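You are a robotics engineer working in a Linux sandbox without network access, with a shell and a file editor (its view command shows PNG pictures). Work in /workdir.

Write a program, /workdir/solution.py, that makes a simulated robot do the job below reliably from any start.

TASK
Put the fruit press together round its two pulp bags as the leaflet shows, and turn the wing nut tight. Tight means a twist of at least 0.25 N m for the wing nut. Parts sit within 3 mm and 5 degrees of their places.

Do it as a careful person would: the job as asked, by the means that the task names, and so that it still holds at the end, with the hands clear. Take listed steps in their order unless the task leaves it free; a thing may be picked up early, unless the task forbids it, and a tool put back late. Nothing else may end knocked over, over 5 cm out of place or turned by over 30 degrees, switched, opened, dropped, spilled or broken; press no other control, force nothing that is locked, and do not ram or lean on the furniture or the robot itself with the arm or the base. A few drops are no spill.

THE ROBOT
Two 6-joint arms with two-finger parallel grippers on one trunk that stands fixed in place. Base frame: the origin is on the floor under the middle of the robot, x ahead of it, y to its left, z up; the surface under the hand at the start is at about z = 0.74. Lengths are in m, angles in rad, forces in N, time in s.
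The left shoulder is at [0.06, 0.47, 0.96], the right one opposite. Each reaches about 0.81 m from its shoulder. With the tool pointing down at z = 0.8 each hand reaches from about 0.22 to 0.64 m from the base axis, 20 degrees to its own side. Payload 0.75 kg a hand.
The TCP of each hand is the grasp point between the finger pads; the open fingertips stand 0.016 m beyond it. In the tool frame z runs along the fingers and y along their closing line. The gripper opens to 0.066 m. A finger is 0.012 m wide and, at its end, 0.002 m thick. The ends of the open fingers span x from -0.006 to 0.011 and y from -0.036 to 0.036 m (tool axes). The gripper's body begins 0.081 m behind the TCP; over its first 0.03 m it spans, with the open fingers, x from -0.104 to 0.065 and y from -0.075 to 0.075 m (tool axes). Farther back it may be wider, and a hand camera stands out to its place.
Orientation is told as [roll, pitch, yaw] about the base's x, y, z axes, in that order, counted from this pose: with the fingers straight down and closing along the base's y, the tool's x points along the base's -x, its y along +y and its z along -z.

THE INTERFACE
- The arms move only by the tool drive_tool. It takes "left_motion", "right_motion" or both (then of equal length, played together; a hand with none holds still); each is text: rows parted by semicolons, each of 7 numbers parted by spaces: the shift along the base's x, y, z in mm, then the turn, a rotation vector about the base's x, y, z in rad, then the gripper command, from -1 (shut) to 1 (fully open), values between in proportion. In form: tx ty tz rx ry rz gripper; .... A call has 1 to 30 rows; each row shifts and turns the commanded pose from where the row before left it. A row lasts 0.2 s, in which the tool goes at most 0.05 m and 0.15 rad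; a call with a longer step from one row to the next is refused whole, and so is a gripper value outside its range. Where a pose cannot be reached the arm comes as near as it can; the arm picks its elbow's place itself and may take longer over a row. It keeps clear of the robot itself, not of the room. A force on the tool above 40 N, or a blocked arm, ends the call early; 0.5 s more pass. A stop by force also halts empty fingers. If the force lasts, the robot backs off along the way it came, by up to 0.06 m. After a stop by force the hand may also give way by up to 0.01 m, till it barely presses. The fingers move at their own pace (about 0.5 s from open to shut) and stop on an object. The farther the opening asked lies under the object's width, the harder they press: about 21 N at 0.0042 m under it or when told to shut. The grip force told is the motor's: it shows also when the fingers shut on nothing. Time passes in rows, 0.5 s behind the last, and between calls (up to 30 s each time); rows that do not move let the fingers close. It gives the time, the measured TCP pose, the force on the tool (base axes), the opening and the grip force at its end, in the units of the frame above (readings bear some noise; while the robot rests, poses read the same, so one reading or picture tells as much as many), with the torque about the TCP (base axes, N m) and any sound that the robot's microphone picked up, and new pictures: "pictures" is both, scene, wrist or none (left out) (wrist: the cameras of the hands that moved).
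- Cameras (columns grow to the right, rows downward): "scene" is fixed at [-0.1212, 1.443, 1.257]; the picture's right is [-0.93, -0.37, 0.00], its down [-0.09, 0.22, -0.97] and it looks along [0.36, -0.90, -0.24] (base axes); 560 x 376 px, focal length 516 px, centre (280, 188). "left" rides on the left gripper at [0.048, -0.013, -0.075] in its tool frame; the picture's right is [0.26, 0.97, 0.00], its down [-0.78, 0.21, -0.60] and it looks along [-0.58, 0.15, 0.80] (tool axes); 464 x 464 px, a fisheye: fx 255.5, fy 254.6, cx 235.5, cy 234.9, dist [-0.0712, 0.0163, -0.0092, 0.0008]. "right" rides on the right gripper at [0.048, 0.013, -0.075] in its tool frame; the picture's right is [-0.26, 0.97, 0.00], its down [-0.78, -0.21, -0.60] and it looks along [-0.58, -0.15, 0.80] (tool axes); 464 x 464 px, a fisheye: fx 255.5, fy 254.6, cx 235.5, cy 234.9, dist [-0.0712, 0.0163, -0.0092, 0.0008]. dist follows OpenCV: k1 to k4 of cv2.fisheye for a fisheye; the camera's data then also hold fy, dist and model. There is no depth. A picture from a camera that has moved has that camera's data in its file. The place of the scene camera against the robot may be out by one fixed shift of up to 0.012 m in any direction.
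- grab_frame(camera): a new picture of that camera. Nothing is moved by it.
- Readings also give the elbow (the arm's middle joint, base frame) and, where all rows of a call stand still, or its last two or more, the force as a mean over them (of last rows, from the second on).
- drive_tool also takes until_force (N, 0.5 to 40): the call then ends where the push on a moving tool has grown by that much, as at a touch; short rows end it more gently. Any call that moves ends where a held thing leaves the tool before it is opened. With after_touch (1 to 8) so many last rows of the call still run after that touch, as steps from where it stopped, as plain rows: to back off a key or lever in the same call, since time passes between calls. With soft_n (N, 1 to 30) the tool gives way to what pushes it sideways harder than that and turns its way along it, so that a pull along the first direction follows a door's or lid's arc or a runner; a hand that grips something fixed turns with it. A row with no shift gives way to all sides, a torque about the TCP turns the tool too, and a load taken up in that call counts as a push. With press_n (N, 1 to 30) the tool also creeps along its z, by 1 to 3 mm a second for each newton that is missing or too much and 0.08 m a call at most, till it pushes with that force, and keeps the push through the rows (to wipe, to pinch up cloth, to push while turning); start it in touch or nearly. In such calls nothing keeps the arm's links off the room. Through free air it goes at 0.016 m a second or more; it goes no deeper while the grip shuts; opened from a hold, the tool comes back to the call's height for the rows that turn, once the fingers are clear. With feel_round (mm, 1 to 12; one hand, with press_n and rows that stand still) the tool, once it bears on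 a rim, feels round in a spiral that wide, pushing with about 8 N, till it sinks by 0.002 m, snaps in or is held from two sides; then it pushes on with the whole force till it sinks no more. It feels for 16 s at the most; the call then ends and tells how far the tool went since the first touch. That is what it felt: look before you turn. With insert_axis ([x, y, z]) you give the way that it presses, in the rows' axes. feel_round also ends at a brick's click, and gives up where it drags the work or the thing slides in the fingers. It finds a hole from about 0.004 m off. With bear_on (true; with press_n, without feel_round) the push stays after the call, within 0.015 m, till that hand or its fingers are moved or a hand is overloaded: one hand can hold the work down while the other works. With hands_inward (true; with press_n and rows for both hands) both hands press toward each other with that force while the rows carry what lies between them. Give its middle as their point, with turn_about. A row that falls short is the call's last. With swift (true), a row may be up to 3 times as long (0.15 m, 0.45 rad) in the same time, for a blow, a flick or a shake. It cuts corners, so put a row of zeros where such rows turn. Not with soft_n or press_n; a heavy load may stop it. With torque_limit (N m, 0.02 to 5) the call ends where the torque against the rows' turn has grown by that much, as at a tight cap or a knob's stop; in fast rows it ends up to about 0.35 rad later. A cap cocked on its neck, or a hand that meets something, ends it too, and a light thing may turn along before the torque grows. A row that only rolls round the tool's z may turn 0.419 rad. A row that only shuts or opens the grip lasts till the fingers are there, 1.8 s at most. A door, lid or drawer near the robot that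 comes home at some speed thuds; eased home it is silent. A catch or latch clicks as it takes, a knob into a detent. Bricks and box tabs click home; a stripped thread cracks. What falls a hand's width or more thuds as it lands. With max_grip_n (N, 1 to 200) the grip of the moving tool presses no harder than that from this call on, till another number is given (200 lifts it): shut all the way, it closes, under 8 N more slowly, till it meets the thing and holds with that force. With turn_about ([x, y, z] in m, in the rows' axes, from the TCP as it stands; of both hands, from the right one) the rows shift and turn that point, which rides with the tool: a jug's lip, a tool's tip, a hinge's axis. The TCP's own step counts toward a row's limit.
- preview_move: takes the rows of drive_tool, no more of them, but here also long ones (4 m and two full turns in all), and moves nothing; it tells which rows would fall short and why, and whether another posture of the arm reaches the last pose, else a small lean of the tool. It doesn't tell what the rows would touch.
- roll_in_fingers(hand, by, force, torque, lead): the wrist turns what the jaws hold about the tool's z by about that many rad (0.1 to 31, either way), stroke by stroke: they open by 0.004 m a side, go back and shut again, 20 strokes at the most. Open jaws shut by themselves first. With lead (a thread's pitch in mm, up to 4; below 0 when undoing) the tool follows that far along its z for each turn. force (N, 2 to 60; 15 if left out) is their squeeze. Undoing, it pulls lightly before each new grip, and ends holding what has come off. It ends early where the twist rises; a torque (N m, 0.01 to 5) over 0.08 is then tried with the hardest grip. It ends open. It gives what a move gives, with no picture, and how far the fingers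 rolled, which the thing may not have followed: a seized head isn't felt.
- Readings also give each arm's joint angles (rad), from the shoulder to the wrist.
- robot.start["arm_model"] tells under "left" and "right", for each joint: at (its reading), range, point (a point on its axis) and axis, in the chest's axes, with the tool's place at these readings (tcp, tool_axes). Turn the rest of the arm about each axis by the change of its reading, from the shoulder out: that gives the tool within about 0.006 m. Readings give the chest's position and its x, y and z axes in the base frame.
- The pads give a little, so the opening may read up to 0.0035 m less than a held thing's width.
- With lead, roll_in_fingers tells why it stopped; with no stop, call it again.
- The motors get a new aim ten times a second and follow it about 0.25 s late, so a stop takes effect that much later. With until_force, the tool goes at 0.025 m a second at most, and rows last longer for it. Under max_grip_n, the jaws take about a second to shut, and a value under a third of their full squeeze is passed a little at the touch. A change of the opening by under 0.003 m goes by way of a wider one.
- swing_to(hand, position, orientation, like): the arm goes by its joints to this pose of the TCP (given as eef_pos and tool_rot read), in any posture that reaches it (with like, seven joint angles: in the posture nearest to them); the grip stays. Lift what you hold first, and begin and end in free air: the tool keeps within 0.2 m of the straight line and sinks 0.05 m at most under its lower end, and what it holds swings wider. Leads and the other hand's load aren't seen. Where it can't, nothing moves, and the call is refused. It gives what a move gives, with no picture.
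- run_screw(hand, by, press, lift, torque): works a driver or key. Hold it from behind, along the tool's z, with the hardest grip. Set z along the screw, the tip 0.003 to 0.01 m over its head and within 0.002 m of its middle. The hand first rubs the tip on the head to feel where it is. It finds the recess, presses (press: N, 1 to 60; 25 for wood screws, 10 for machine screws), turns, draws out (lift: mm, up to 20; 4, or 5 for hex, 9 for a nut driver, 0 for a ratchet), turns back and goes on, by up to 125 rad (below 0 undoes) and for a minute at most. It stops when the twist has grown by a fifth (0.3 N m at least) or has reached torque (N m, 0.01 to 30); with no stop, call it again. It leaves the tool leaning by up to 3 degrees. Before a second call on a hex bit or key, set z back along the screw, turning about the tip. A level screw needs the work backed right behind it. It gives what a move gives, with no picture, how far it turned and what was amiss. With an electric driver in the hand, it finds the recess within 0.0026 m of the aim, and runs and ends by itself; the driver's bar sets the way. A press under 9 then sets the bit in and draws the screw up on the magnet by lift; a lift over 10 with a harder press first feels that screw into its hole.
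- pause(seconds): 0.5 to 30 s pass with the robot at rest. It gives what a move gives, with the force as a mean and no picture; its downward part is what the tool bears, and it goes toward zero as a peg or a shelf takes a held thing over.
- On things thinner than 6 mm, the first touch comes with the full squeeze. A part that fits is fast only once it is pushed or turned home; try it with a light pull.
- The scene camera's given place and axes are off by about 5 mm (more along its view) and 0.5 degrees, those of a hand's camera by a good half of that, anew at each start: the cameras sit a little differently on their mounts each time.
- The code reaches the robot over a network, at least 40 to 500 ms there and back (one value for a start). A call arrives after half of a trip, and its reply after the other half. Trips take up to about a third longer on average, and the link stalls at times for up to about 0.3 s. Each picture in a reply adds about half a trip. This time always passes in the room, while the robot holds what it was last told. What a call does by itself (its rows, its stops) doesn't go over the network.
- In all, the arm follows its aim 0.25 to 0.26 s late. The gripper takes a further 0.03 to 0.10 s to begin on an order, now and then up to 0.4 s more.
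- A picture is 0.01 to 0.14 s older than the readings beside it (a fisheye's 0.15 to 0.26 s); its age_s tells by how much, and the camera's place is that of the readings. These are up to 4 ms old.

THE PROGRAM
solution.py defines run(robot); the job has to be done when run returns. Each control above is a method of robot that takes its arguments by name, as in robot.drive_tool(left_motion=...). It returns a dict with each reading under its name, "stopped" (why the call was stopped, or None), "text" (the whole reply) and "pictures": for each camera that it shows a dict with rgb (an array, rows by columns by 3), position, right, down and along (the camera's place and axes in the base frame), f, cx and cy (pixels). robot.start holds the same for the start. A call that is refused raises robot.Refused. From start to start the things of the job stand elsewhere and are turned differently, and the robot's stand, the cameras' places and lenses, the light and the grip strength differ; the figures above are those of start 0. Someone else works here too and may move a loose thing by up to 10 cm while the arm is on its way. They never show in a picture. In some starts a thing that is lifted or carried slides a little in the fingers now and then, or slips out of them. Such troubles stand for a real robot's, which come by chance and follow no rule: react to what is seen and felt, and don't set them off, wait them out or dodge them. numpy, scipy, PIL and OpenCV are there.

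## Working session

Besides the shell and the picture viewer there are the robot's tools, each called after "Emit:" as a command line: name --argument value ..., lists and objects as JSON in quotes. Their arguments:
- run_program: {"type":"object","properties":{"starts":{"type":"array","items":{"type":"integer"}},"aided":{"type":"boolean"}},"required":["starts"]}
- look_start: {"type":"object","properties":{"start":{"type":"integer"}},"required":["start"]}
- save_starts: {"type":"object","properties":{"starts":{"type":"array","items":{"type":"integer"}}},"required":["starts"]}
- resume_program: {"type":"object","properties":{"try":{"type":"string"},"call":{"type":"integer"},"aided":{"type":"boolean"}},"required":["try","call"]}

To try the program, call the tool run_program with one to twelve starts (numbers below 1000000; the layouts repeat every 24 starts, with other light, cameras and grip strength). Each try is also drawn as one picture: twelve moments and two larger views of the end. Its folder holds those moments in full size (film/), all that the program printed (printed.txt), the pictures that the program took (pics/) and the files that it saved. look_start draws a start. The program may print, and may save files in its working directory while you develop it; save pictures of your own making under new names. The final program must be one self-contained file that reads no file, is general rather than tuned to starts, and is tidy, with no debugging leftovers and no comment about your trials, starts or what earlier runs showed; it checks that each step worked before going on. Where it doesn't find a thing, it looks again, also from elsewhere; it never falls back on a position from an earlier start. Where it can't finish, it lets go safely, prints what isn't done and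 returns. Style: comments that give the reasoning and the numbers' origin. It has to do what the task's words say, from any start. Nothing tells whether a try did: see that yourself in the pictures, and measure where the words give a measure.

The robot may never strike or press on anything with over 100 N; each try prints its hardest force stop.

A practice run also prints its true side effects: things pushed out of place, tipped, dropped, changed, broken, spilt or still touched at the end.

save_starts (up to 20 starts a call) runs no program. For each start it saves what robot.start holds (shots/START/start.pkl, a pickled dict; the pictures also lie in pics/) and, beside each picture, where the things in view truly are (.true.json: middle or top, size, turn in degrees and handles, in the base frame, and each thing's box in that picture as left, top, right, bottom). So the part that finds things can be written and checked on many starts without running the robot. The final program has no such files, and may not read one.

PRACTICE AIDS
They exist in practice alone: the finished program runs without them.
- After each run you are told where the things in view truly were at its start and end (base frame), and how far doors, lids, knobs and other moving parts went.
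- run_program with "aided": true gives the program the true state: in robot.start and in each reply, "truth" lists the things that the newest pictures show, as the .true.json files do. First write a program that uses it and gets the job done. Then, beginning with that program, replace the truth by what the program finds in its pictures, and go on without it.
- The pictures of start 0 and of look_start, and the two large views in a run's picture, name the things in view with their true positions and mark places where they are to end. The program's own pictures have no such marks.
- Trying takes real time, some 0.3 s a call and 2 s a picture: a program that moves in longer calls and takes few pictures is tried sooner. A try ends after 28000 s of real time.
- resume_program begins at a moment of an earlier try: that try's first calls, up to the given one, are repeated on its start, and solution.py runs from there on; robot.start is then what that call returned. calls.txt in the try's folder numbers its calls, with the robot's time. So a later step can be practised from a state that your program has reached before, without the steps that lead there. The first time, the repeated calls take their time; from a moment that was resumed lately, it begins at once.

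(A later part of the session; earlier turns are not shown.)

```bash
cd /workdir && cat src/25_hand.py src/27_colours.py src/30_shapes.py
```

```text
# ---------------------------------------------------------------- the hand
# Cuts through a finger, measured in pictures (m, tool axes): z, the finger's extent along x, and
# its inner and outer face along y, counted from the inside of its tip.
FINGER = np.array([[0.016, -0.002, 0.009, 0.000, 0.003],
                   [0.000, -0.007, 0.012, 0.001, 0.009],
                   [-0.036, -0.022, 0.021, 0.004, 0.025],
                   [-0.048, -0.027, 0.031, 0.005, 0.027],
                   [-0.081, -0.023, 0.025, 0.005, 0.031]])
PAD = np.array([0.003, 0, 0.008])  # the middle of where the fingers bear on what they hold


def finger_cut(z):
    return [np.interp(-z, -FINGER[:, 0], column) for column in FINGER.T[1:]]


def hand_balls():
    """Balls that fill the shut hand: their middles, how these move with the opening, their radii."""
    balls = []
    for z in (0.0143, 0.009, 0.002, -0.007, -0.018, -0.032, -0.048, -0.066):
        back, front, inner, outer = finger_cut(z)
        radius = (outer - inner) / 2
        balls += [(x, side * (inner + radius), z, side / 2, radius)
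                  for x in np.linspace(back + 0.8 * radius, front - 0.8 * radius, 3) for side in (1, -1)]
    balls += [(x, y, -0.093, 0, 0.018) for x in (-0.015, 0.015) for y in np.linspace(-0.064, 0.064, 7)]  # the rail
    for y in (-0.011, 0.011):  # the fisheye, and the second camera on its bracket
        balls += [(0.049, y, -0.086, 0, 0.02), (-0.095, y, -0.118, 0, 0.026), (-0.058, y, -0.128, 0, 0.024)]
    balls = np.array(balls + [(0, 0, z, 0, 0.045) for z in (-0.13, -0.17)])
    return balls[:, :3], np.outer(balls[:, 3], [0, 1, 0]), balls[:, 4]


BALLS, BALL_TRAVEL, BALL_RADII = hand_balls()


def arm_balls(arm, q, opening):
    """Balls that fill the hand and the forearm, for each of the postures q."""
    tool, centres, _ = arm.links(q)
    hand = apply(tool, BALLS + np.multiply.outer(opening, BALL_TRAVEL))
    forearm = np.linspace(centres[..., 3, :], centres[..., 2, :], 6, axis=-2)
    return np.concatenate([hand, forearm], -2), np.r_[BALL_RADII, [0.05] * 6]


def leaning(bearing, lean, roll=0.0):
    """The tool's axes with the fingers leaning from straight down toward the bearing.
    Unrolled, they close level, and the fisheye is on their lower side if the lean is positive."""
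    return rz(bearing) @ ry(-np.asarray(lean)) @ DOWN @ rz(roll)


# ---------------------------------------------------------------- colours
# A colour is told as log(red / green), log(green / blue) and log(red), less the same for the table
# in that camera, which takes out the light and the camera's cast. Each material lies along a line
# from lit to shaded. The ends, and the scatter round the line, were measured in pictures.
UNSEEN, UNKNOWN, GLARE, PINE, WALNUT, OAK, CHERRY, RED, PINK, BRASS, WHITE = range(11)
COLOURS = ((PINE, (-0.04, -0.01, 0.05), (0.04, 0.04, -0.4), 0.025),  # the table
           (WALNUT, (0.11, 0.02, -0.3), (0.17, 0.10, -0.8), 0.028),  # the boards
           (OAK, (0.16, 0.21, -0.1), (0.33, 0.38, -0.9), 0.04),  # the staves
           (CHERRY, (0.14, -0.11, -0.25), (0.36, 0.12, -1.1), 0.028),  # the plate
           (RED, (0.24, -0.20, -0.3), (0.70, -0.19, -0.7), 0.03),  # the pan and the nut, glossy
           (RED, (0.60, -0.08, -0.9), (1.50, -0.20, -1.4), 0.09),
           (PINK, (0.31, -0.29, -0.25), (0.56, -0.30, -1.2), 0.035),  # the bags
           (PINK, (0.45, -0.24, -0.9), (0.50, -0.14, -1.3), 0.04),
           (BRASS, (-0.08, 0.25, 0.1), (0.20, 0.90, -0.4), 0.08),  # the washer
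           (WHITE, (-0.14, -0.23, 0.0), (-0.02, -0.09, -0.6), 0.03))  # steel and paper


def tints(rgb):
    red, green, blue = np.moveaxis(np.log(rgb + np.float32(6)), -1, 0)
    return np.stack([red - green, green - blue, red], -1)


def materials(tint):
    """The likeliest material for each tint."""
    best, labels = np.full(tint.shape[:-1], np.inf), np.full(tint.shape[:-1], UNKNOWN, np.uint8)
    for label, lit, shaded, scatter in COLOURS:
        scale = np.float32([scatter, scatter, 0.22])
        off, line = (tint - np.float32(lit)) / scale, np.float32(np.subtract(shaded, lit)) / scale
        off -= np.clip(off @ line / (line @ line), 0, 1)[..., None] * line
        far = np.einsum("...i,...i", off, off)
        cost = np.where(far < 14, far + 4 * math.log(scatter), np.inf)
        labels[cost < best] = label
        best = np.minimum(best, cost)
    return labels


# ---------------------------------------------------------------- the parts' shapes
class Solids:
    """A union of solids, each the overlap of a box and a tube round that box's z axis."""

    def __init__(self, items=()):
        self.items = list(items)  # (pose, low corner, high corner, inner radius, outer radius)
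        if self.items:
            frames, self.low, self.high, self.inner, self.outer = (np.array(v, float) for v in zip(*self.items))
            self.into = inv(frames)

    def __add__(self, other):
        return Solids(self.items + other.items)

    def at(self, T):
        return Solids((T @ frame, *rest) for frame, *rest in self.items)

    def distance(self, points):
        """From each point to the nearest solid; below 0 inside."""
        local = apply(self.into, points)
        radius = np.hypot(local[..., 0], local[..., 1])
        x, y, z = np.moveaxis(np.maximum(self.low[:, None] - local, local - self.high[:, None]), -1, 0)
        bore = np.where(self.inner > 0, self.inner, -1)[:, None]
        flat = np.maximum(self.corner(x, y), np.maximum(radius - self.outer[:, None], bore - radius))
        return self.corner(flat, z).min(0)

    @staticmethod
    def corner(a, b):
        return np.where((a > 0) & (b > 0), np.hypot(a, b), np.maximum(a, b))

    def corners(self, margin):
        """For each solid, 24 points whose convex hull takes it in with the margin."""
        reach = np.minimum(self.outer + margin, 1)[:, None, None] * heading(np.arange(12) * np.pi / 6 + 0.2)
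        points = np.concatenate([reach - UP, reach + UP], 1).clip(self.low[:, None] - margin, self.high[:, None] + margin)
        return apply(inv(self.into), points)

    def hide(self, eye, points, skin=0.0003):
        """Which points are hidden from the eye; those within skin of a surface lie on it."""
        if not self.items:
            return np.zeros(len(points), bool)
        start = apply(self.into, eye)[:, None]
        ray = apply(self.into, points) - start + 1e-12
        a, b = (self.low[:, None] + skin - start) / ray, (self.high[:, None] - skin - start) / ray
        enter, leave = np.minimum(a, b).max(-1).clip(0, None), np.maximum(a, b).min(-1).clip(None, 1)
        start, ray = start[..., :2], ray[..., :2]
        nearest = np.clip(-(start * ray).sum(-1) / (ray * ray).sum(-1), enter, leave)
        near, first, last = (norm(start + t[..., None] * ray, axis=-1) for t in (nearest, enter, leave))
        return ((enter < leave) & (near < self.outer[:, None] - skin)
                & (np.maximum(first, last) > self.inner[:, None] + skin)).any(0)


def block(low, high, frame=np.eye(4)):
    return Solids([(frame, low, high, -1, 9)])


def tube(inner, outer, bottom, top, low=(-9, -9)):
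    return Solids([(np.eye(4), (*low, bottom), (9, 9, top), inner or -1, outer)])


class Grip(NamedTuple):
    T: np.ndarray  # the tool's pose in the part's axes
    width: float
    opening: float
    cost: float


class Shape:
    """What a kind of part looks like, what room it takes, and how it can be held."""

    def __init__(self, name, material=UNKNOWN, turns=1, reversible_about=None):
        """It looks the same turns times in one turn about z, and upside down about the given height."""
        self.name, self.material = name, material
        self.plain = material in (OAK, PINK, CHERRY)  # whether it shows its colour all over, unlike metal
        self.alike = pose(R=rz(2 * np.pi * np.arange(turns) / turns))
        if reversible_about:
            self.alike = np.vstack([self.alike, self.alike @ pose(2 * reversible_about * UP, rx(np.pi))])
        self.nearly_alike = [np.eye(4)]  # turns that are told apart by small features only
        self.edges = np.zeros((0, 3, 3))  # a point, the edge's direction, the way to its brighter side
        self.barrels = []  # round sides, whose outline depends on the eye: radius and heights
        self.solids = Solids()
        self.grips = []

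    def add(self, points, along, brighter=(0, 0, 0)):
        self.edges = np.concatenate([self.edges, np.stack(np.broadcast_arrays(points, along, brighter), 1)])

    def line(self, a, b, count, frame=np.eye(4), brighter=(0, 0, 0)):
        a, b = apply(frame, [a, b])
        self.add(a + np.outer(np.arange(count) + 0.5, b - a) / count, unit(b - a), frame[:3, :3] @ brighter)

    def arc(self, radius, z, count, half=np.pi, brighter=0):
        out = heading(half * ((2 * np.arange(count) + 1) / count - 1))
        self.add(radius * out + z * UP, np.cross(UP, out), brighter * out)

    def barrel(self, radius, bottom, top, count):
        self.barrels += [(radius, bottom + (top - bottom) * (i + 0.5) / count) for i in range(count)]

    def ring(self, inner, outer, bottom, top, count, sides):
        self.solids += tube(inner, outer, bottom, top)
        self.arc(outer, bottom, count)
        self.arc(outer, top, count)
        self.barrel(outer, bottom, top, sides)

    def box(self, low, high, counts, frame=np.eye(4)):
        self.solids += block(low, high, frame)
        for corner in itertools.product(*zip(low, high)):
            for axis in range(3):
                if corner[axis] == low[axis]:
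                    self.line(corner, np.where(np.arange(3) == axis, high, corner), counts[axis], frame)

    def pinch(self, point, turn, width, leans, cost=0.0, gap=0.006):
        """Adds grips that close along y, turned about z, and open by gap a side. The pads lie at
        the point or, where the fingertips would have no room, a little short of it."""
        for lean, short in itertools.product(np.radians(leans), (0, 0.003, 0.006)):
            R = leaning(turn, lean)
            # With the fisheye on top, the fingers hide what hangs from them.
            price = cost + 100 * short + 0.8 * (lean - 0.15) ** 2 + max(0, -lean)
            self.grips.append(Grip(pose(point - R @ (PAD + short * UP), R), width,
                                   min(width + 2 * gap, FULL_OPENING), price))

    def done(self, bulk=None, coloured=(0, 1)):
        """bulk is a simpler body to keep clear of; coloured, the heights between which the part shows
        its material. Grips that run into the part itself are dropped."""
        self.bulk = bulk or self.solids
        points = self.edges[:, 0]
        self.middle = (points.min(0) + points.max(0)) / 2
        self.reach = norm(points - self.middle, axis=1).max()
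        self.skin = points[::1 + len(points) // 80]
        # Points just inside the edges show the part's colour from wherever it is seen.
        inner = RANDOM.choice(points, 4000) + RANDOM.normal(0, 0.002, (4000, 3))
        inner = inner[(coloured[0] < inner[:, 2]) & (inner[:, 2] < coloured[1])]
        depth = -self.solids.distance(inner)
        self.body = inner[depth > 0.4 * depth.max()][:48]
        # Points deep inside it still do so if it lies a pixel or two off.
        inner = RANDOM.uniform(inner.min(0), inner.max(0), (20000, 3))
        depth = -self.solids.distance(inner)
        self.core = inner[depth > min(0.7 * depth.max(), 0.005)][:64]
        outer = RANDOM.choice(self.body, 1000) + RANDOM.normal(0, 0.02, (1000, 3))
        self.halo = outer[(self.solids.distance(outer) > 0.012) & (outer[:, 2] > 0)][:16]
        self.grips = [grip for grip in self.grips if min(
            self.solids.distance(apply(grip.T, BALLS + grip.opening * BALL_TRAVEL)) - BALL_RADII) > 0.0003]
        return self

    def outline(self, eye):
        """The edges as seen from the eye (in the shape's own axes), hidden ones too."""
        if not self.barrels:
            return self.edges
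        radius, z = np.tile(np.array(self.barrels).T, 2)
        aside = np.arccos(np.minimum(1, radius / norm(eye[:2]))) * np.repeat([1, -1], len(self.barrels))
        points = radius[:, None] * heading(math.atan2(eye[1], eye[0]) + aside) + np.outer(z, UP)
        points = points[self.solids.distance(points) < 0.001]  # a bag has only half of its barrel
        return np.concatenate([self.edges, np.stack(np.broadcast_arrays(points, UP, 0 * UP), 1)])


# The sizes (m) were measured in close pictures. Each part's origin is in the middle of its base.
FLOOR, SOCKET_TOP, RIM_TOP, SPINDLE_TOP = 0.0428, 0.0643, 0.0607, 0.2  # the pan, above the table
PAN_RADIUS, SOCKET_RADIUS = 0.105, 0.0633
FEET = 0.083 * heading(np.radians([60, 180, 300]))  # each is 0.026 across
SPOUT = np.array([[x, 0, 0.044] for x in (0.114, 0.119, 0.124, 0.128)])


def pan_shape():
    """x points at the spout."""
    s = Shape("pan", RED)
    s.solids = tube(0, 0.105, 0.0396, FLOOR) + tube(0.1015, 0.105, FLOOR, RIM_TOP) + tube(0, 0.007, 0, 0.199)
    s.arc(0.105, RIM_TOP, 96)
    s.arc(0.1015, RIM_TOP, 96, brighter=1)
    s.arc(0.1056, 0.0396, 96)
    s.arc(0.0991, FLOOR, 96, brighter=-1)
    s.arc(0.007, FLOOR, 12)
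    s.arc(0.0058, SPINDLE_TOP, 24)
    s.barrel(0.007, FLOOR, 0.196, 30)
    for k in range(8):
        frame = pose(R=rz(k * np.pi / 4))
        for near, far, side in ((0.0552, 0.0586, -1), (0.0682, 0.0714, 1)):
            s.solids += block((near, -0.0238, FLOOR), (far, 0.0238, SOCKET_TOP), frame)
            s.solids += block((0.0552, side * 0.0221 - 0.0017, FLOOR), (0.0714, side * 0.0221 + 0.0017, SOCKET_TOP),
                              frame)
            s.line((0.0586, side * 0.0205, SOCKET_TOP), (0.0682, side * 0.0205, SOCKET_TOP), 3, frame, (0, side, 0))
            s.line((0.0586, side * 0.0238, SOCKET_TOP), (0.0714, side * 0.0238, SOCKET_TOP), 3, frame, (0, -side, 0))
            s.line((0.0714, side * 0.0238, FLOOR), (0.0714, side * 0.0238, SOCKET_TOP), 5, frame)
        # The walls' tops catch the light, and their feet lie in shadow.
        for x, half, z, brighter in ((0.0552, 0.0238, SOCKET_TOP, 1), (0.0586, 0.0205, SOCKET_TOP, -1),
                                     (0.0682, 0.0205, SOCKET_TOP, 1), (0.0714, 0.0238, SOCKET_TOP, -1),
                                     (0.0552, 0.0238, FLOOR, -1), (0.0714, 0.0238, FLOOR, 1)):
            s.line((x, -half, z), (x, half, z), 8, frame, (brighter, 0, 0))
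    return s.done(tube(0, 0.105, 0, FLOOR) + tube(0.1015, 0.105, 0, RIM_TOP) + tube(0.0552, 0.0755, 0, SOCKET_TOP)
                  + tube(0, 0.007, 0, SPINDLE_TOP) + block((0.1, -0.008, 0), (0.137, 0.008, 0.045)), (0, RIM_TOP))


def screen_shape():
    s = Shape("drain screen", WHITE, 24)
    s.ring(0.008, 0.0524, 0, 0.003, 48, 0)
    s.ring(0.008, 0.011, 0.003, 0.022, 16, 4)
    s.arc(0.008, 0.022, 16, brighter=1)
    s.pinch((0, 0, 0.014), 0, 0.022, (0, 20, 30, 36, 42, 48, -50, -56), gap=0.005)
    return s.done()


def bag_shape():
    """Half a ring; x points from the flat face to the round one."""
    s = Shape("pulp bag", PINK, reversible_about=0.04)
    flat, inner, outer, bottom, top = 0.0025, 0.0138, 0.0505, 0.002, 0.078  # its edges are rounded
    s.solids = tube(inner, outer, bottom, top, low=(flat, -9))
    s.barrel(outer, bottom, top, 14)
    for z in (bottom, top):
        s.arc(outer, z, 32, half=math.acos(flat / outer))
        s.arc(inner, z, 8, half=math.acos(flat / inner))
    for side in (1, -1):
        s.line((flat, side * outer, bottom), (flat, side * outer, top), 12)
        for z in (bottom, top):
            s.line((flat, side * inner, z), (flat, side * outer, z), 7)
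        # Beside the notch the fingers clear the spindle. A finger that reaches right into the notch
        # wedges there, so the slanting grips rest on its corner.
        s.pinch((0.0265, -side * 0.021, 0.07), side * np.pi / 2, 0.047, (-35, -20, 0, 20, 30, 40, 50), gap=0.007)
        for turn in (np.pi / 2, -np.pi / 2):
            s.pinch(0.0315 * heading(side * 62 * DEG) + 0.07 * UP, side * 62 * DEG + turn, 0.041, (0, 20, 35, 50),
                    cost=1.5, gap=0.005)
    # A bag in the press has play, and gives way to a fingertip between it and its neighbour.
    return s.done(tube(inner, outer, bottom, top, low=(flat + 0.0045, -9)))


def stave_shape():
    """x runs through its thickness."""
    s = Shape("stave", OAK, 2, reversible_about=0.055)
    s.box((-0.0044, -0.0198, 0), (0.0044, 0.0198, 0.11), (4, 8, 16))
    for lean in (0, 12, 24, 36, 48, 58):
        s.pinch((0, -0.01 * math.sin(lean * DEG), 0.098), np.pi / 2, 0.009, [lean], gap=0.005)
    s.pinch((0, 0, 0.099), 0, 0.04, (0, 15, 30, 45, 58, 70), cost=0.6, gap=0.004)
    return s.done()


def hoop_shape():
    """An eight-sided skirt, flared at its foot, under a flange; the two lugs stand on the y axis."""
    s = Shape("basket hoop", WHITE, 2)
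    s.nearly_alike = pose(R=rz(np.arange(4) * np.pi / 4))
    half, bulk = math.tan(np.pi / 8), tube(0.057, 0.078, 0, 0.021)
    for k in range(8):
        frame = pose(R=rz(k * np.pi / 4))
        s.solids += block((0.0685, -0.071 * half, 0), (0.071, 0.071 * half, 0.021), frame)
        s.solids += block((0.0573, -0.071 * half, 0.018), (0.071, 0.071 * half, 0.021), frame)
        for x, z in ((0.0724, 0), (0.071, 0.021), (0.0573, 0.021)):
            s.line((x, -x * half, z), (x, x * half, z), 8, frame)
    for side in (1, -1):
        lug = (0.0624, -0.0128, 0.021), (0.0674, 0.0128, 0.0403)
        s.box(*lug, (1, 6, 5), pose(R=rz(side * np.pi / 2)))
        bulk += block(*lug, pose(R=rz(side * np.pi / 2)))
        s.pinch((0, side * 0.065, 0.032), 0, 0.006, (0, 12, 24, 36, 45))
    return s.done(bulk, (0.018, 0.021))  # skirt and lugs mirror what is round them


def plate_shape():
    s = Shape("pressing plate", CHERRY, 24)
    s.ring(0.0075, 0.0544, 0, 0.0135, 56, 2)
    s.ring(0.0075, 0.0197, 0.0135, 0.049, 28, 6)
    s.arc(0.0075, 0.049, 20, brighter=1)
    s.pinch((0, 0, 0.036), 0, 0.04, (0, 12, 24, 36, 45))
    return s.done()


def washer_shape():
    s = Shape("thrust washer", BRASS, 24, reversible_about=0.003)
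    s.ring(0.0078, 0.0212, 0.0005, 0.0055, 36, 1)
    s.arc(0.0078, 0.0055, 16)
    for lean in (0, 12, 24, 36, 45):  # the lowest corner of the fingertips ends 0.5 mm over its base
        ahead, down = math.sin(lean * DEG), math.cos(lean * DEG)
        s.pinch((-0.004 * ahead, 0, 0.0005 + 0.008 * down + 0.0055 * ahead), 0, 0.042, [lean], cost=lean / 60)
    return s.done()


def nut_shape():
    """The wings lie along x."""
    s = Shape("wing nut", RED, 2)
    s.ring(0.0075, 0.016, 0, 0.026, 28, 5)
    s.arc(0.0075, 0.026, 16)
    wing = (0.0155, 0.006), (0.04, 0.0135), (0.0445, 0.03), (0.041, 0.036), (0.028, 0.0355), (0.0155, 0.0256)
    for turn in (0, np.pi):
        s.solids += block((0.016, -0.004, 0.0015), (0.045, 0.004, 0.022), pose(R=rz(turn) @ ry(-17 * DEG)))
        for y, (a, b, count) in itertools.product((0.004, -0.004), zip(wing, wing[1:], (6, 5, 2, 3, 4))):
            s.line((a[0], y, a[1]), (b[0], y, b[1]), count, pose(R=rz(turn)))
    s.pinch((0, 0, 0.014), 0, 0.032, (0, 15, 30, 42))
    return s.done()


def fingers_shape():
    """The outline of the open fingers as their own fisheye sees it, in the tool's axes."""
    s = Shape("fingers")
    for side in (1, -1):
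        s.line((-0.0014, side * 0.0331, 0.015), (-0.0171, side * 0.0374, -0.029), 20, brighter=(0, -side, 0))
        s.line((0.0086, side * 0.0365, 0.015), (0.0169, side * 0.0527, -0.025), 20, brighter=(1, 0, 0))
        s.line((-0.001, side * 0.0331, 0.0157), (0.007, side * 0.0331, 0.0157), 8, brighter=(0, 0, 1))
    return s


PAN, SCREEN, BAG, STAVE = pan_shape(), screen_shape(), bag_shape(), stave_shape()
HOOP, PLATE, WASHER, NUT = hoop_shape(), plate_shape(), washer_shape(), nut_shape()
FINGERS = fingers_shape()
```

```bash
cd /workdir && cat src/40_vision.py src/50_room.py
```

```text
# ---------------------------------------------------------------- pictures
class View:
    """A picture from a hand's fisheye, with the readings that it was taken at."""

    def __init__(self, arm, picture):
        self.arm, self.read, self.opening = arm, arm.read, arm.opening
        self.image = cv2.GaussianBlur(np.ascontiguousarray(picture["rgb"]), (0, 0), 0.6)
        self.focal = np.float32([picture["f"], picture["fy"]])
        self.centre = np.float32([picture["cx"], picture["cy"]])
        self.bend = np.float32([*picture["dist"][::-1], 1])
        self.open = self.open_pixels()

    @property
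    def camera(self):
        """Worked out anew each time, because the calibration keeps improving."""
        return self.arm.fk(self.read + self.arm.offset) @ self.arm.mount

    def pixels(self, points):
        """Where points, given in the camera's axes, show in the picture."""
        radius = np.hypot(points[..., 0], points[..., 1]) + 1e-12
        angle = np.minimum(np.arctan2(radius, points[..., 2]), 1.5)
        scale = angle * np.polyval(self.bend, angle * angle) / radius
        return points[..., :2] * scale[..., None] * self.focal + self.centre

    def sample(self, image, pixels):
        """The image's values at the pixels (any array of them); 0 outside the picture."""
        flat = pixels.reshape(-1, 2).astype(np.float32)
        padded = np.resize(flat, (len(flat) // 1000 + 1, 1000, 2))  # remap takes no very long rows
        values = cv2.remap(image, padded, None, cv2.INTER_LINEAR).reshape(-1, *image.shape[2:])
        return values[:len(flat)].reshape(pixels.shape[:-1] + image.shape[2:]).astype(np.float32)

    def shows(self, pixels):
        return self.sample(self.open, pixels) > 254

    def labels(self):
        labels = materials(tints(self.image) - self.arm.table_tint)
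        labels[(self.image.max(2) > 250) & (labels != BRASS)] = GLARE
        labels[self.open == 0] = UNSEEN
        return labels

    def project(self, points):
        into = inv(self.camera).astype(np.float32)
        return self.pixels(points.astype(np.float32) @ into[:3, :3].T + into[:3, 3])

    def labels_at(self, points):
        column, row = np.moveaxis(self.project(points) + 0.5, -1, 0).astype(np.int32)
        return self.labels[row.clip(0, self.labels.shape[0] - 1), column.clip(0, self.labels.shape[1] - 1)]

    def rays(self):
        """Far points behind every fourth pixel that shows the room, in the camera's axes, and their labels."""
        rows, columns = 4 * np.array(np.nonzero(self.open[::4, ::4]))
        flat, angles = (np.c_[columns, rows] - self.centre) / self.focal, np.linspace(0, 1.5, 100)
        angle = np.interp(norm(flat, axis=1), angles * np.polyval(self.bend, angles ** 2), angles)[:, None]
        return 0.5 * np.c_[unit(flat) * np.sin(angle), np.cos(angle)], self.labels[rows, columns]

    def cover(self, shape, T):
        """How many pixels of its own material a part at T would cover, less those of the ground."""
        camera, (points, labels) = inv(T) @ self.camera, self.rays
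        labels = labels[shape.solids.hide(camera[:3, 3], apply(camera, points))]
        return (labels == shape.material).sum() - np.isin(labels, (PINE, WALNUT)).sum()

    def open_pixels(self):
        """255 where the picture shows the room, and not the fingers, the rail or the lens's rim."""
        mask = np.zeros(self.image.shape[:2], np.uint8)
        cv2.circle(mask, tuple(self.centre.astype(int).tolist()), int(1.02 * self.focal[0]), 255, -1)
        mask[:3], mask[-50:], mask[:, :3], mask[:, -3:] = 0, 0, 0, 0
        z = np.linspace(FINGER[0, 0], FINGER[-1, 0], 25)
        back, front, inner, outer = finger_cut(z)
        for side in (1, -1):
            cuts = np.stack([np.stack([x, side * (self.opening / 2 + y), z], -1)
                             for x in np.linspace(back, front, 4) for y in (inner, outer)], 1)
            pixels = self.pixels(apply(inv(self.arm.mount), cuts)).astype(np.int32)
            for piece in np.concatenate([pixels[1:], pixels[:-1]], 1):
                cv2.fillConvexPoly(mask, cv2.convexHull(piece), 0)
        return cv2.erode(mask, np.ones((5, 5)))

    def steps(self, pixels, normals, polarity, span, material=None):
        """The changes of colour met along each normal within span pixels: where, and how strong.
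        If a material is given, those count little that have it on neither side."""
        along = np.arange(-span - 1, span + 1.1, 0.5)
        line = pixels[:, None] + along[:, None] * normals[:, None]
        aside = (normals[:, ::-1] * [1, -1])[:, None]
        colours = self.sample(self.image, np.stack([line - aside, line, line + aside])).mean(0)
        change = colours[:, 2:] - colours[:, :-2]
        slope = norm(change, axis=2) * (change.sum(2) * polarity[:, None] >= 0)
        before, peak, after = slope[:, :-2], slope[:, 1:-1], slope[:, 2:]
        where = along[2:-2] + 0.5 * np.clip(0.5 * (before - after) / (before - 2 * peak + after - 1e-6), -0.5, 0.5)
        contrast = np.minimum(peak / (colours[:, 2:-2].mean(2) + 30), 0.4)
        if material:
            sides = line[:, 2:-2] + np.multiply.outer([-3, -1.5, 1.5, 3], normals[:, None])
            contrast *= np.maximum(self.sample(np.uint8(self.labels == material) * 255, sides).max(0) / 255, 0.15)
        return where, contrast * ((peak > before) & (peak >= after))


class Sight:
    """A view with its camera's pose, and the solids that may hide a part, in the part's outer frame."""

    def __init__(self, view, camera, screens):
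        self.view, self.eye, self.into, self.screens = view, camera[:3, 3], inv(camera), screens

    def pixels(self, points):
        return self.view.pixels(points @ self.into[:3, :3].T + self.into[:3, 3])

    def visible(self, shape, T):
        """Those edge points of the shape at T that the picture shows, in the shape's axes."""
        eye = apply(inv(T), self.eye)
        edges = shape.outline(eye)
        edges = edges[self.view.shows(self.pixels(apply(T, edges[:, 0])))]
        edges = edges[~shape.solids.hide(eye, edges[:, 0])]
        return edges[~self.screens.hide(self.eye, apply(T, edges[:, 0]), skin=-0.0005)]

    def measure(self, edges, T, span, material=None):
        """For each edge point: how it moves across its edge as T is nudged, and the steps found there."""
        points, along, brighter = (edges @ T[:3, :3].T).swapaxes(0, 1)
        pixels = self.pixels(points + T[:3, 3])
        slopes = (self.pixels(points + T[:3, 3] + 1e-5 * np.eye(3)[:, None]) - pixels) / 1e-5
        normals = unit(np.einsum("ni,ink->nk", along, slopes))[:, ::-1] * [1, -1]
        across = np.einsum("ink,nk->ni", slopes, normals)
        polarity = np.sign((across * brighter).sum(1))
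        return np.hstack([across, np.cross(points, across)]), *self.view.steps(pixels, normals, polarity, span, material)


class Fit:
    """The pose near a guess at which a shape's edges lie on those in the pictures.

    Each edge point is drawn to all steps of colour near it, the more the stronger and nearer they
    are, and 'near' narrows from round to round. score is the share of points that end on a step."""

    def __init__(self, shape, guess, doubt, sights, widths=(5, 3.5, 2.5, 1.5, 1, 0.8), start=None):
        T, prior = guess if start is None else start, np.linalg.inv(doubt)
        for turn, width in enumerate(widths):
            if turn % 2 == 0:
                shown = [sight.visible(shape, T) for sight in sights]
            self.count = sum(map(len, shown))
            self.T, self.information, self.score = T, np.zeros((6, 6)), 0.0
            if self.count < 12:
                return
            found = [sight.measure(edges, T, max(3, int(2.5 * width)), shape.plain and shape.material)
                     for sight, edges in zip(sights, shown)]
            J, where, strength = (np.concatenate(part) for part in zip(*found))
            x, drift = np.zeros(6), gap(T, guess)
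            for _ in range(6):
                off = where - (J @ x)[:, None]
                pull = strength ** 2 * np.exp(-0.5 * (off / width) ** 2)
                total = pull.sum(1)
                weight = total / (total + 0.003) / width ** 2
                self.information = J.T @ (J * weight[:, None])
                slope = J.T @ (weight * (pull * off).sum(1) / (total + 1e-12)) - prior @ (drift + x)
                x += np.linalg.solve(self.information + prior, slope)
            T = nudged(T, x)
        hits = np.minimum((strength * (np.abs(where - (J @ x)[:, None]) < 1)).max(1) / 0.08, 1)
        self.T, self.score = T, hits.mean()
        self.doubt = np.linalg.inv(self.information / 4 + prior)  # neighbouring points err alike


def find_mount(arm, picture):
    """Measures where the fisheye sits on the hand, by where the open fingers show in its picture."""
    view, doubt = View(arm, picture), spread([0.004] * 3, [0.006] * 3)
    view.open[:] = 255
    fit = Fit(FINGERS, np.eye(4), doubt, [Sight(view, arm.mount, Solids())], widths=(14, 10, 7, 5, 3, 2, 1, 0.8))
    arm.mount_doubt = doubt
    if fit.score > 0.7:
        arm.mount = inv(fit.T) @ arm.mount
        arm.mount_doubt = carried(fit.doubt + spread([0.0003] * 3, [0] * 3), inv(arm.mount), np.zeros(3))


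class Calibration:
    """Finds where the hands and their cameras truly are, from sightings of the pan.

    What the motors read differs from the truth by an offset at each joint, and each camera sits a
    little off its told place. The unknowns are these 12 numbers for each arm and the pan's pose."""

    # One sighting's own error: the encoders' steps, and edges that shading shifts a little.
    NOISE = spread([0.0004] * 3, 0.0025, 0.0025, 0.002)

    def __init__(self, arms, pan):
        self.arms, self.pan, self.x = arms, pan, np.zeros(24)
        self.first_mounts = [arm.mount for arm in arms]
        joints = spread(0.025, 0.005, 0.005, 0.05, 0.05, 0.05)
        self.doubt = block_diag(joints, arms[0].mount_doubt, joints, arms[1].mount_doubt,
                                spread(0.05, 0.05, 0.002, 0.002, 0.002, 0.3))
        self.pan_may_have_moved(0, 0)

    def pan_may_have_moved(self, shift, turn):
        """What is known so far becomes the prior for the sightings to come."""
        self.doubt[24:, 24:] += spread(shift, shift, 0, 0, 0, turn)
        self.prior, self.sightings = (self.x.copy(), self.pan, np.linalg.inv(self.doubt)), []

    def slopes(self, arm, read, point):
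        """How the pan, as this arm sees it, moves against the pan itself with each unknown."""
        tool, centres, axes = arm.links(read + arm.offset)
        camera = tool @ arm.mount
        centres, axes = np.vstack([centres, [camera[:3, 3]] * 3]), np.vstack([axes, camera[:3, :3].T])
        turns = np.hstack([np.cross(axes, point - centres), axes])
        J = np.zeros((30, 6))
        first = 12 * self.arms.index(arm)
        J[first:first + 12] = np.vstack([turns[:6], np.hstack([axes[6:], np.zeros((3, 3))]), turns[6:]])
        J[24:] = -np.eye(6)
        return J.T

    def expected_doubt(self, view):
        J = self.slopes(view.arm, view.read, self.pan[:3, 3])
        return J @ self.doubt @ J.T + self.NOISE

    def add(self, view, fit):
        information = fit.information / 4
        weight = information @ np.linalg.inv(np.eye(6) + self.NOISE @ information)
        self.sightings.append((view.arm, view.read, inv(view.camera) @ fit.T, weight))
        x0, pan0, prior = self.prior
        for _ in range(3):
            H, slope = prior.copy(), prior @ np.r_[self.x - x0, gap(self.pan, pan0)]
            for arm, read, seen, weight in self.sightings:
                T = arm.fk(read + arm.offset) @ arm.mount @ seen
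                J, miss = self.slopes(arm, read, T[:3, 3]), gap(T, self.pan)
                if seen is not self.sightings[-1][2]:  # an old sighting that disagrees counts for less
                    weight = weight / (1 + miss @ weight @ miss / 40)
                H += J.T @ weight @ J
                slope += J.T @ weight @ miss
            step = -np.linalg.solve(H, slope)
            self.x, self.pan, self.doubt = self.x + step[:24], nudged(self.pan, step[24:]), np.linalg.inv(H)
            for arm, mount, x in zip(self.arms, self.first_mounts, self.x.reshape(2, 12)):
                arm.plan = arm.plan + x[:6] - arm.offset
                arm.offset, arm.mount = x[:6], mount @ pose(x[6:9], rot(x[9:]))


# ---------------------------------------------------------------- the room, and ways through it
TABLE, BOARD, LEAFLET_TOP = 0.74, 0.75, 0.96  # the heights of the table, the boards on it, the leaflet
CELL, MAP_CORNER, MAP_SIZE = 0.005, np.array([0.1, -0.9]), (170, 360)


class Thing:
    def __init__(self, shape, T, quality=0.0):
        self.shape, self.T = shape, T
        self.quality = quality  # how well the pictures bore that pose out
        self.seat = None  # its place in the press, once it is there
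        self.lost = False
        self.mishaps = np.zeros((2, len(shape.grips)))  # for each arm and grip

    @property
    def middle(self):
        return apply(self.T, self.shape.middle)


class Room:
    """What is known to stand where, and what the arms can do among it."""

    def __init__(self, arms):
        self.arms, self.things = arms, []
        self.unknown_top = LEAFLET_TOP  # how high things that have not been found yet may stand
        self.height = self.lowest = np.full(MAP_SIZE, TABLE)  # the ground's height: at most, at least
        self.table, self.board = np.ones(MAP_SIZE, bool), np.zeros(MAP_SIZE, bool)
        self.fixtures = block((-0.2, -0.65, 0), (0.18, 0.65, 0.835))  # the robot's own bench
        for arm in arms:
            self.fixtures += tube(0, 0.09, 0, 1.0).at(pose(arm.shoulder * [1, 1, 0]))

    @staticmethod
    def cells():
        return MAP_CORNER + CELL * grid(*map(np.arange, MAP_SIZE))

    @staticmethod
    def lookup(chart, points):
        index = np.clip(np.rint((points[..., :2] - MAP_CORNER) / CELL).astype(int), 0, np.array(MAP_SIZE) - 1)
        return chart[index[..., 0], index[..., 1]]

    def distance(self, points, without=(), ground=True):
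        """From each point to the nearest obstacle. The ground counts as 2 mm lower than it is,
        since it does no harm if the fingertips brush it."""
        flat = points.reshape(-1, 3)
        gaps = self.fixtures.distance(flat)
        if ground:
            gaps = np.minimum(gaps, flat[:, 2] - np.maximum(self.lookup(self.height, flat), self.unknown_top) + 0.002)
        for thing in self.things:
            if thing not in without:
                near = norm(flat - thing.middle, axis=1) < thing.shape.reach + 0.08
                if near.any():
                    gaps[near] = np.minimum(gaps[near], thing.shape.bulk.distance(apply(inv(thing.T), flat[near])))
        return gaps.reshape(points.shape[:-1])

    def clearance(self, arm, q, opening, without=(), load=None):
        """The room that is left round the arm, and its load, in each of the postures q."""
        balls, radii = arm_balls(arm, q, opening)
        if load:
            thing, held = load
            balls = np.concatenate([balls, apply(arm.fk(q) @ held, thing.shape.skin)], -2)
            radii, without = np.r_[radii, np.zeros(len(thing.shape.skin))], (*without, thing)
        return (self.distance(balls, without) - radii).min(-1)

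    def go(self, arm, q):
        """Takes the arm there through free air. One arm works at a time; the other waits aside."""
        for other in self.arms:
            if other is not arm and not other.parked:
                self.park(other)
        self.travel(arm, q)

    def park(self, arm):
        bearing = arm.sign * 60 * DEG
        self.travel(arm, arm.ik(pose(arm.shoulder + 0.3 * heading(bearing) + 0.14 * UP, leaning(bearing, 0))))
        arm.parked = True

    def travel(self, arm, goal):
        """The tool trails its command, so it stops at each corner, and takes short legs slowly."""
        if arm.aim_is_guess:
            arm.sync()
        way, arm.parked = self.route(arm, goal), False
        for number, q in enumerate(way, 1):
            pace = np.clip(3 * norm((q - arm.plan) * SWEEP), 0.3, 0.6 if arm.load else 0.9)
            arm.move([q], pace, rest=2 * (number == len(way)))

    def route(self, arm, goal):
        """Postures that lead to the goal, each straight in the joints. Ways round obstacles are sought
        among postures raised or shifted from the two ends, and a leg is checked only when wanted."""
        ends, opening = np.array([arm.plan, goal]), max(arm.opening, arm.grip)
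        tools = arm.fk(ends)
        room = np.minimum(self.clearance(arm, ends, opening, load=arm.load) - 0.001, 0.008)

        def roomy(q):  # more room is needed far from the ends, though not right above them
            off = arm.fk(q)[:, None, :3, 3] - tools[:, :3, 3]
            away = norm(off[..., :2], axis=-1) + np.maximum(0, off[..., 2] - 0.13) + np.maximum(0, -off[..., 2])
            return self.clearance(arm, q, opening, load=arm.load) >= np.minimum((room + 0.12 * away).min(1), 0.025)

        def free(a, b):
            q = np.linspace(a, b, 4 + int(norm((a - b) * SWEEP) / 0.01))
            return roomy(q[2::5]).all() and roomy(q).all()

        if free(*ends):
            return ends[1:]
        raised = np.array([[0, -up, up * fold, 0, up * (1 - fold) * level, 0] for up, fold, level in
                           grid((0.1, 0.25, 0.45, 0.7), (0, 0.5, 1), (0, 1))])
        aside = np.vstack([far * heading(np.arange(8) * np.pi / 4) + up * UP for far, up in ((0.05, 0.01), (0.06, 0.06))]
                          + [np.outer((0.03, 0.06, 0.09, 0.115, 0.16), UP)])
        nodes = np.vstack([*(ends[:, None] + raised), *arm.ik(shifted(tools[:, None], aside))])
        nodes = nodes[arm.slack(nodes) > 0]
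        nodes = np.vstack([ends, nodes[roomy(nodes)]]) if len(nodes) else ends
        length, checked = norm((nodes[:, None] - nodes) * SWEEP, axis=-1) + 0.05, set()
        length[0, 1] = length[1, 0] = 0  # which means no leg
        detour = np.zeros(len(nodes))
        for _ in range(600):
            before = dijkstra(length + (length > 0) * detour, indices=1, return_predecessors=True)[1]
            if before[0] < 0:
                break
            way = [0]
            while way[-1] != 1:
                way.append(before[way[-1]])
            for i, j in sorted({*zip(way, way[1:])} - checked, key=min):
                if not free(nodes[i], nodes[j]):
                    length[i, j] = length[j, i] = 0
                    detour[[i, j]] += 0.01 * (np.array([i, j]) > 1)  # a posture that often fails is tried later
                    break
                checked.add((i, j))
            else:
                return nodes[way[1:]]
        raise NoWay("no free way for the %s arm" % arm.side)

    def holds(self, arm, thing, T, rise, grips=None, release=False, tight=False):
        """What it costs to hold the thing at T, coming down on it from rise above, with each of its
        grips (columns) in each of its like attitudes (rows). Infinite where that cannot be done.
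        Once the thing is in the hand, a tight fit will do: that is what the plan's margins were for."""
        frames, widths, openings, costs = map(np.array, zip(*grips or thing.shape.grips))
        openings = widths + LET_GO if release else openings
        tools = T @ thing.shape.alike[:, None] @ frames
        q = arm.ik(tools)
        slack = np.minimum(arm.slack(q), arm.slack(arm.ik(shifted(tools, rise * UP))))
        reached = (slack > (-0.02 if tight else 0.03)) & (tools[..., 2, 2] < -0.25)
        room = np.full(slack.shape, -1.0)
        if reached.any():
            room[reached] = self.clearance(arm, q[reached], np.broadcast_to(openings, slack.shape)[reached], [thing])
        cost = costs + 3 * np.maximum(0, 0.3 - slack) + 150 * np.maximum(0, 0.005 - room)
        return np.where(room > (-0.0025 if tight else 0.001), cost, np.inf)


LET_GO = 0.005  # how much wider than a part the fingers must open to be rid of it
SWEEP = np.array([0.6, 0.6, 0.45, 0.2, 0.3, 0.13])  # how far (m) each joint moves the hand, a radian
```

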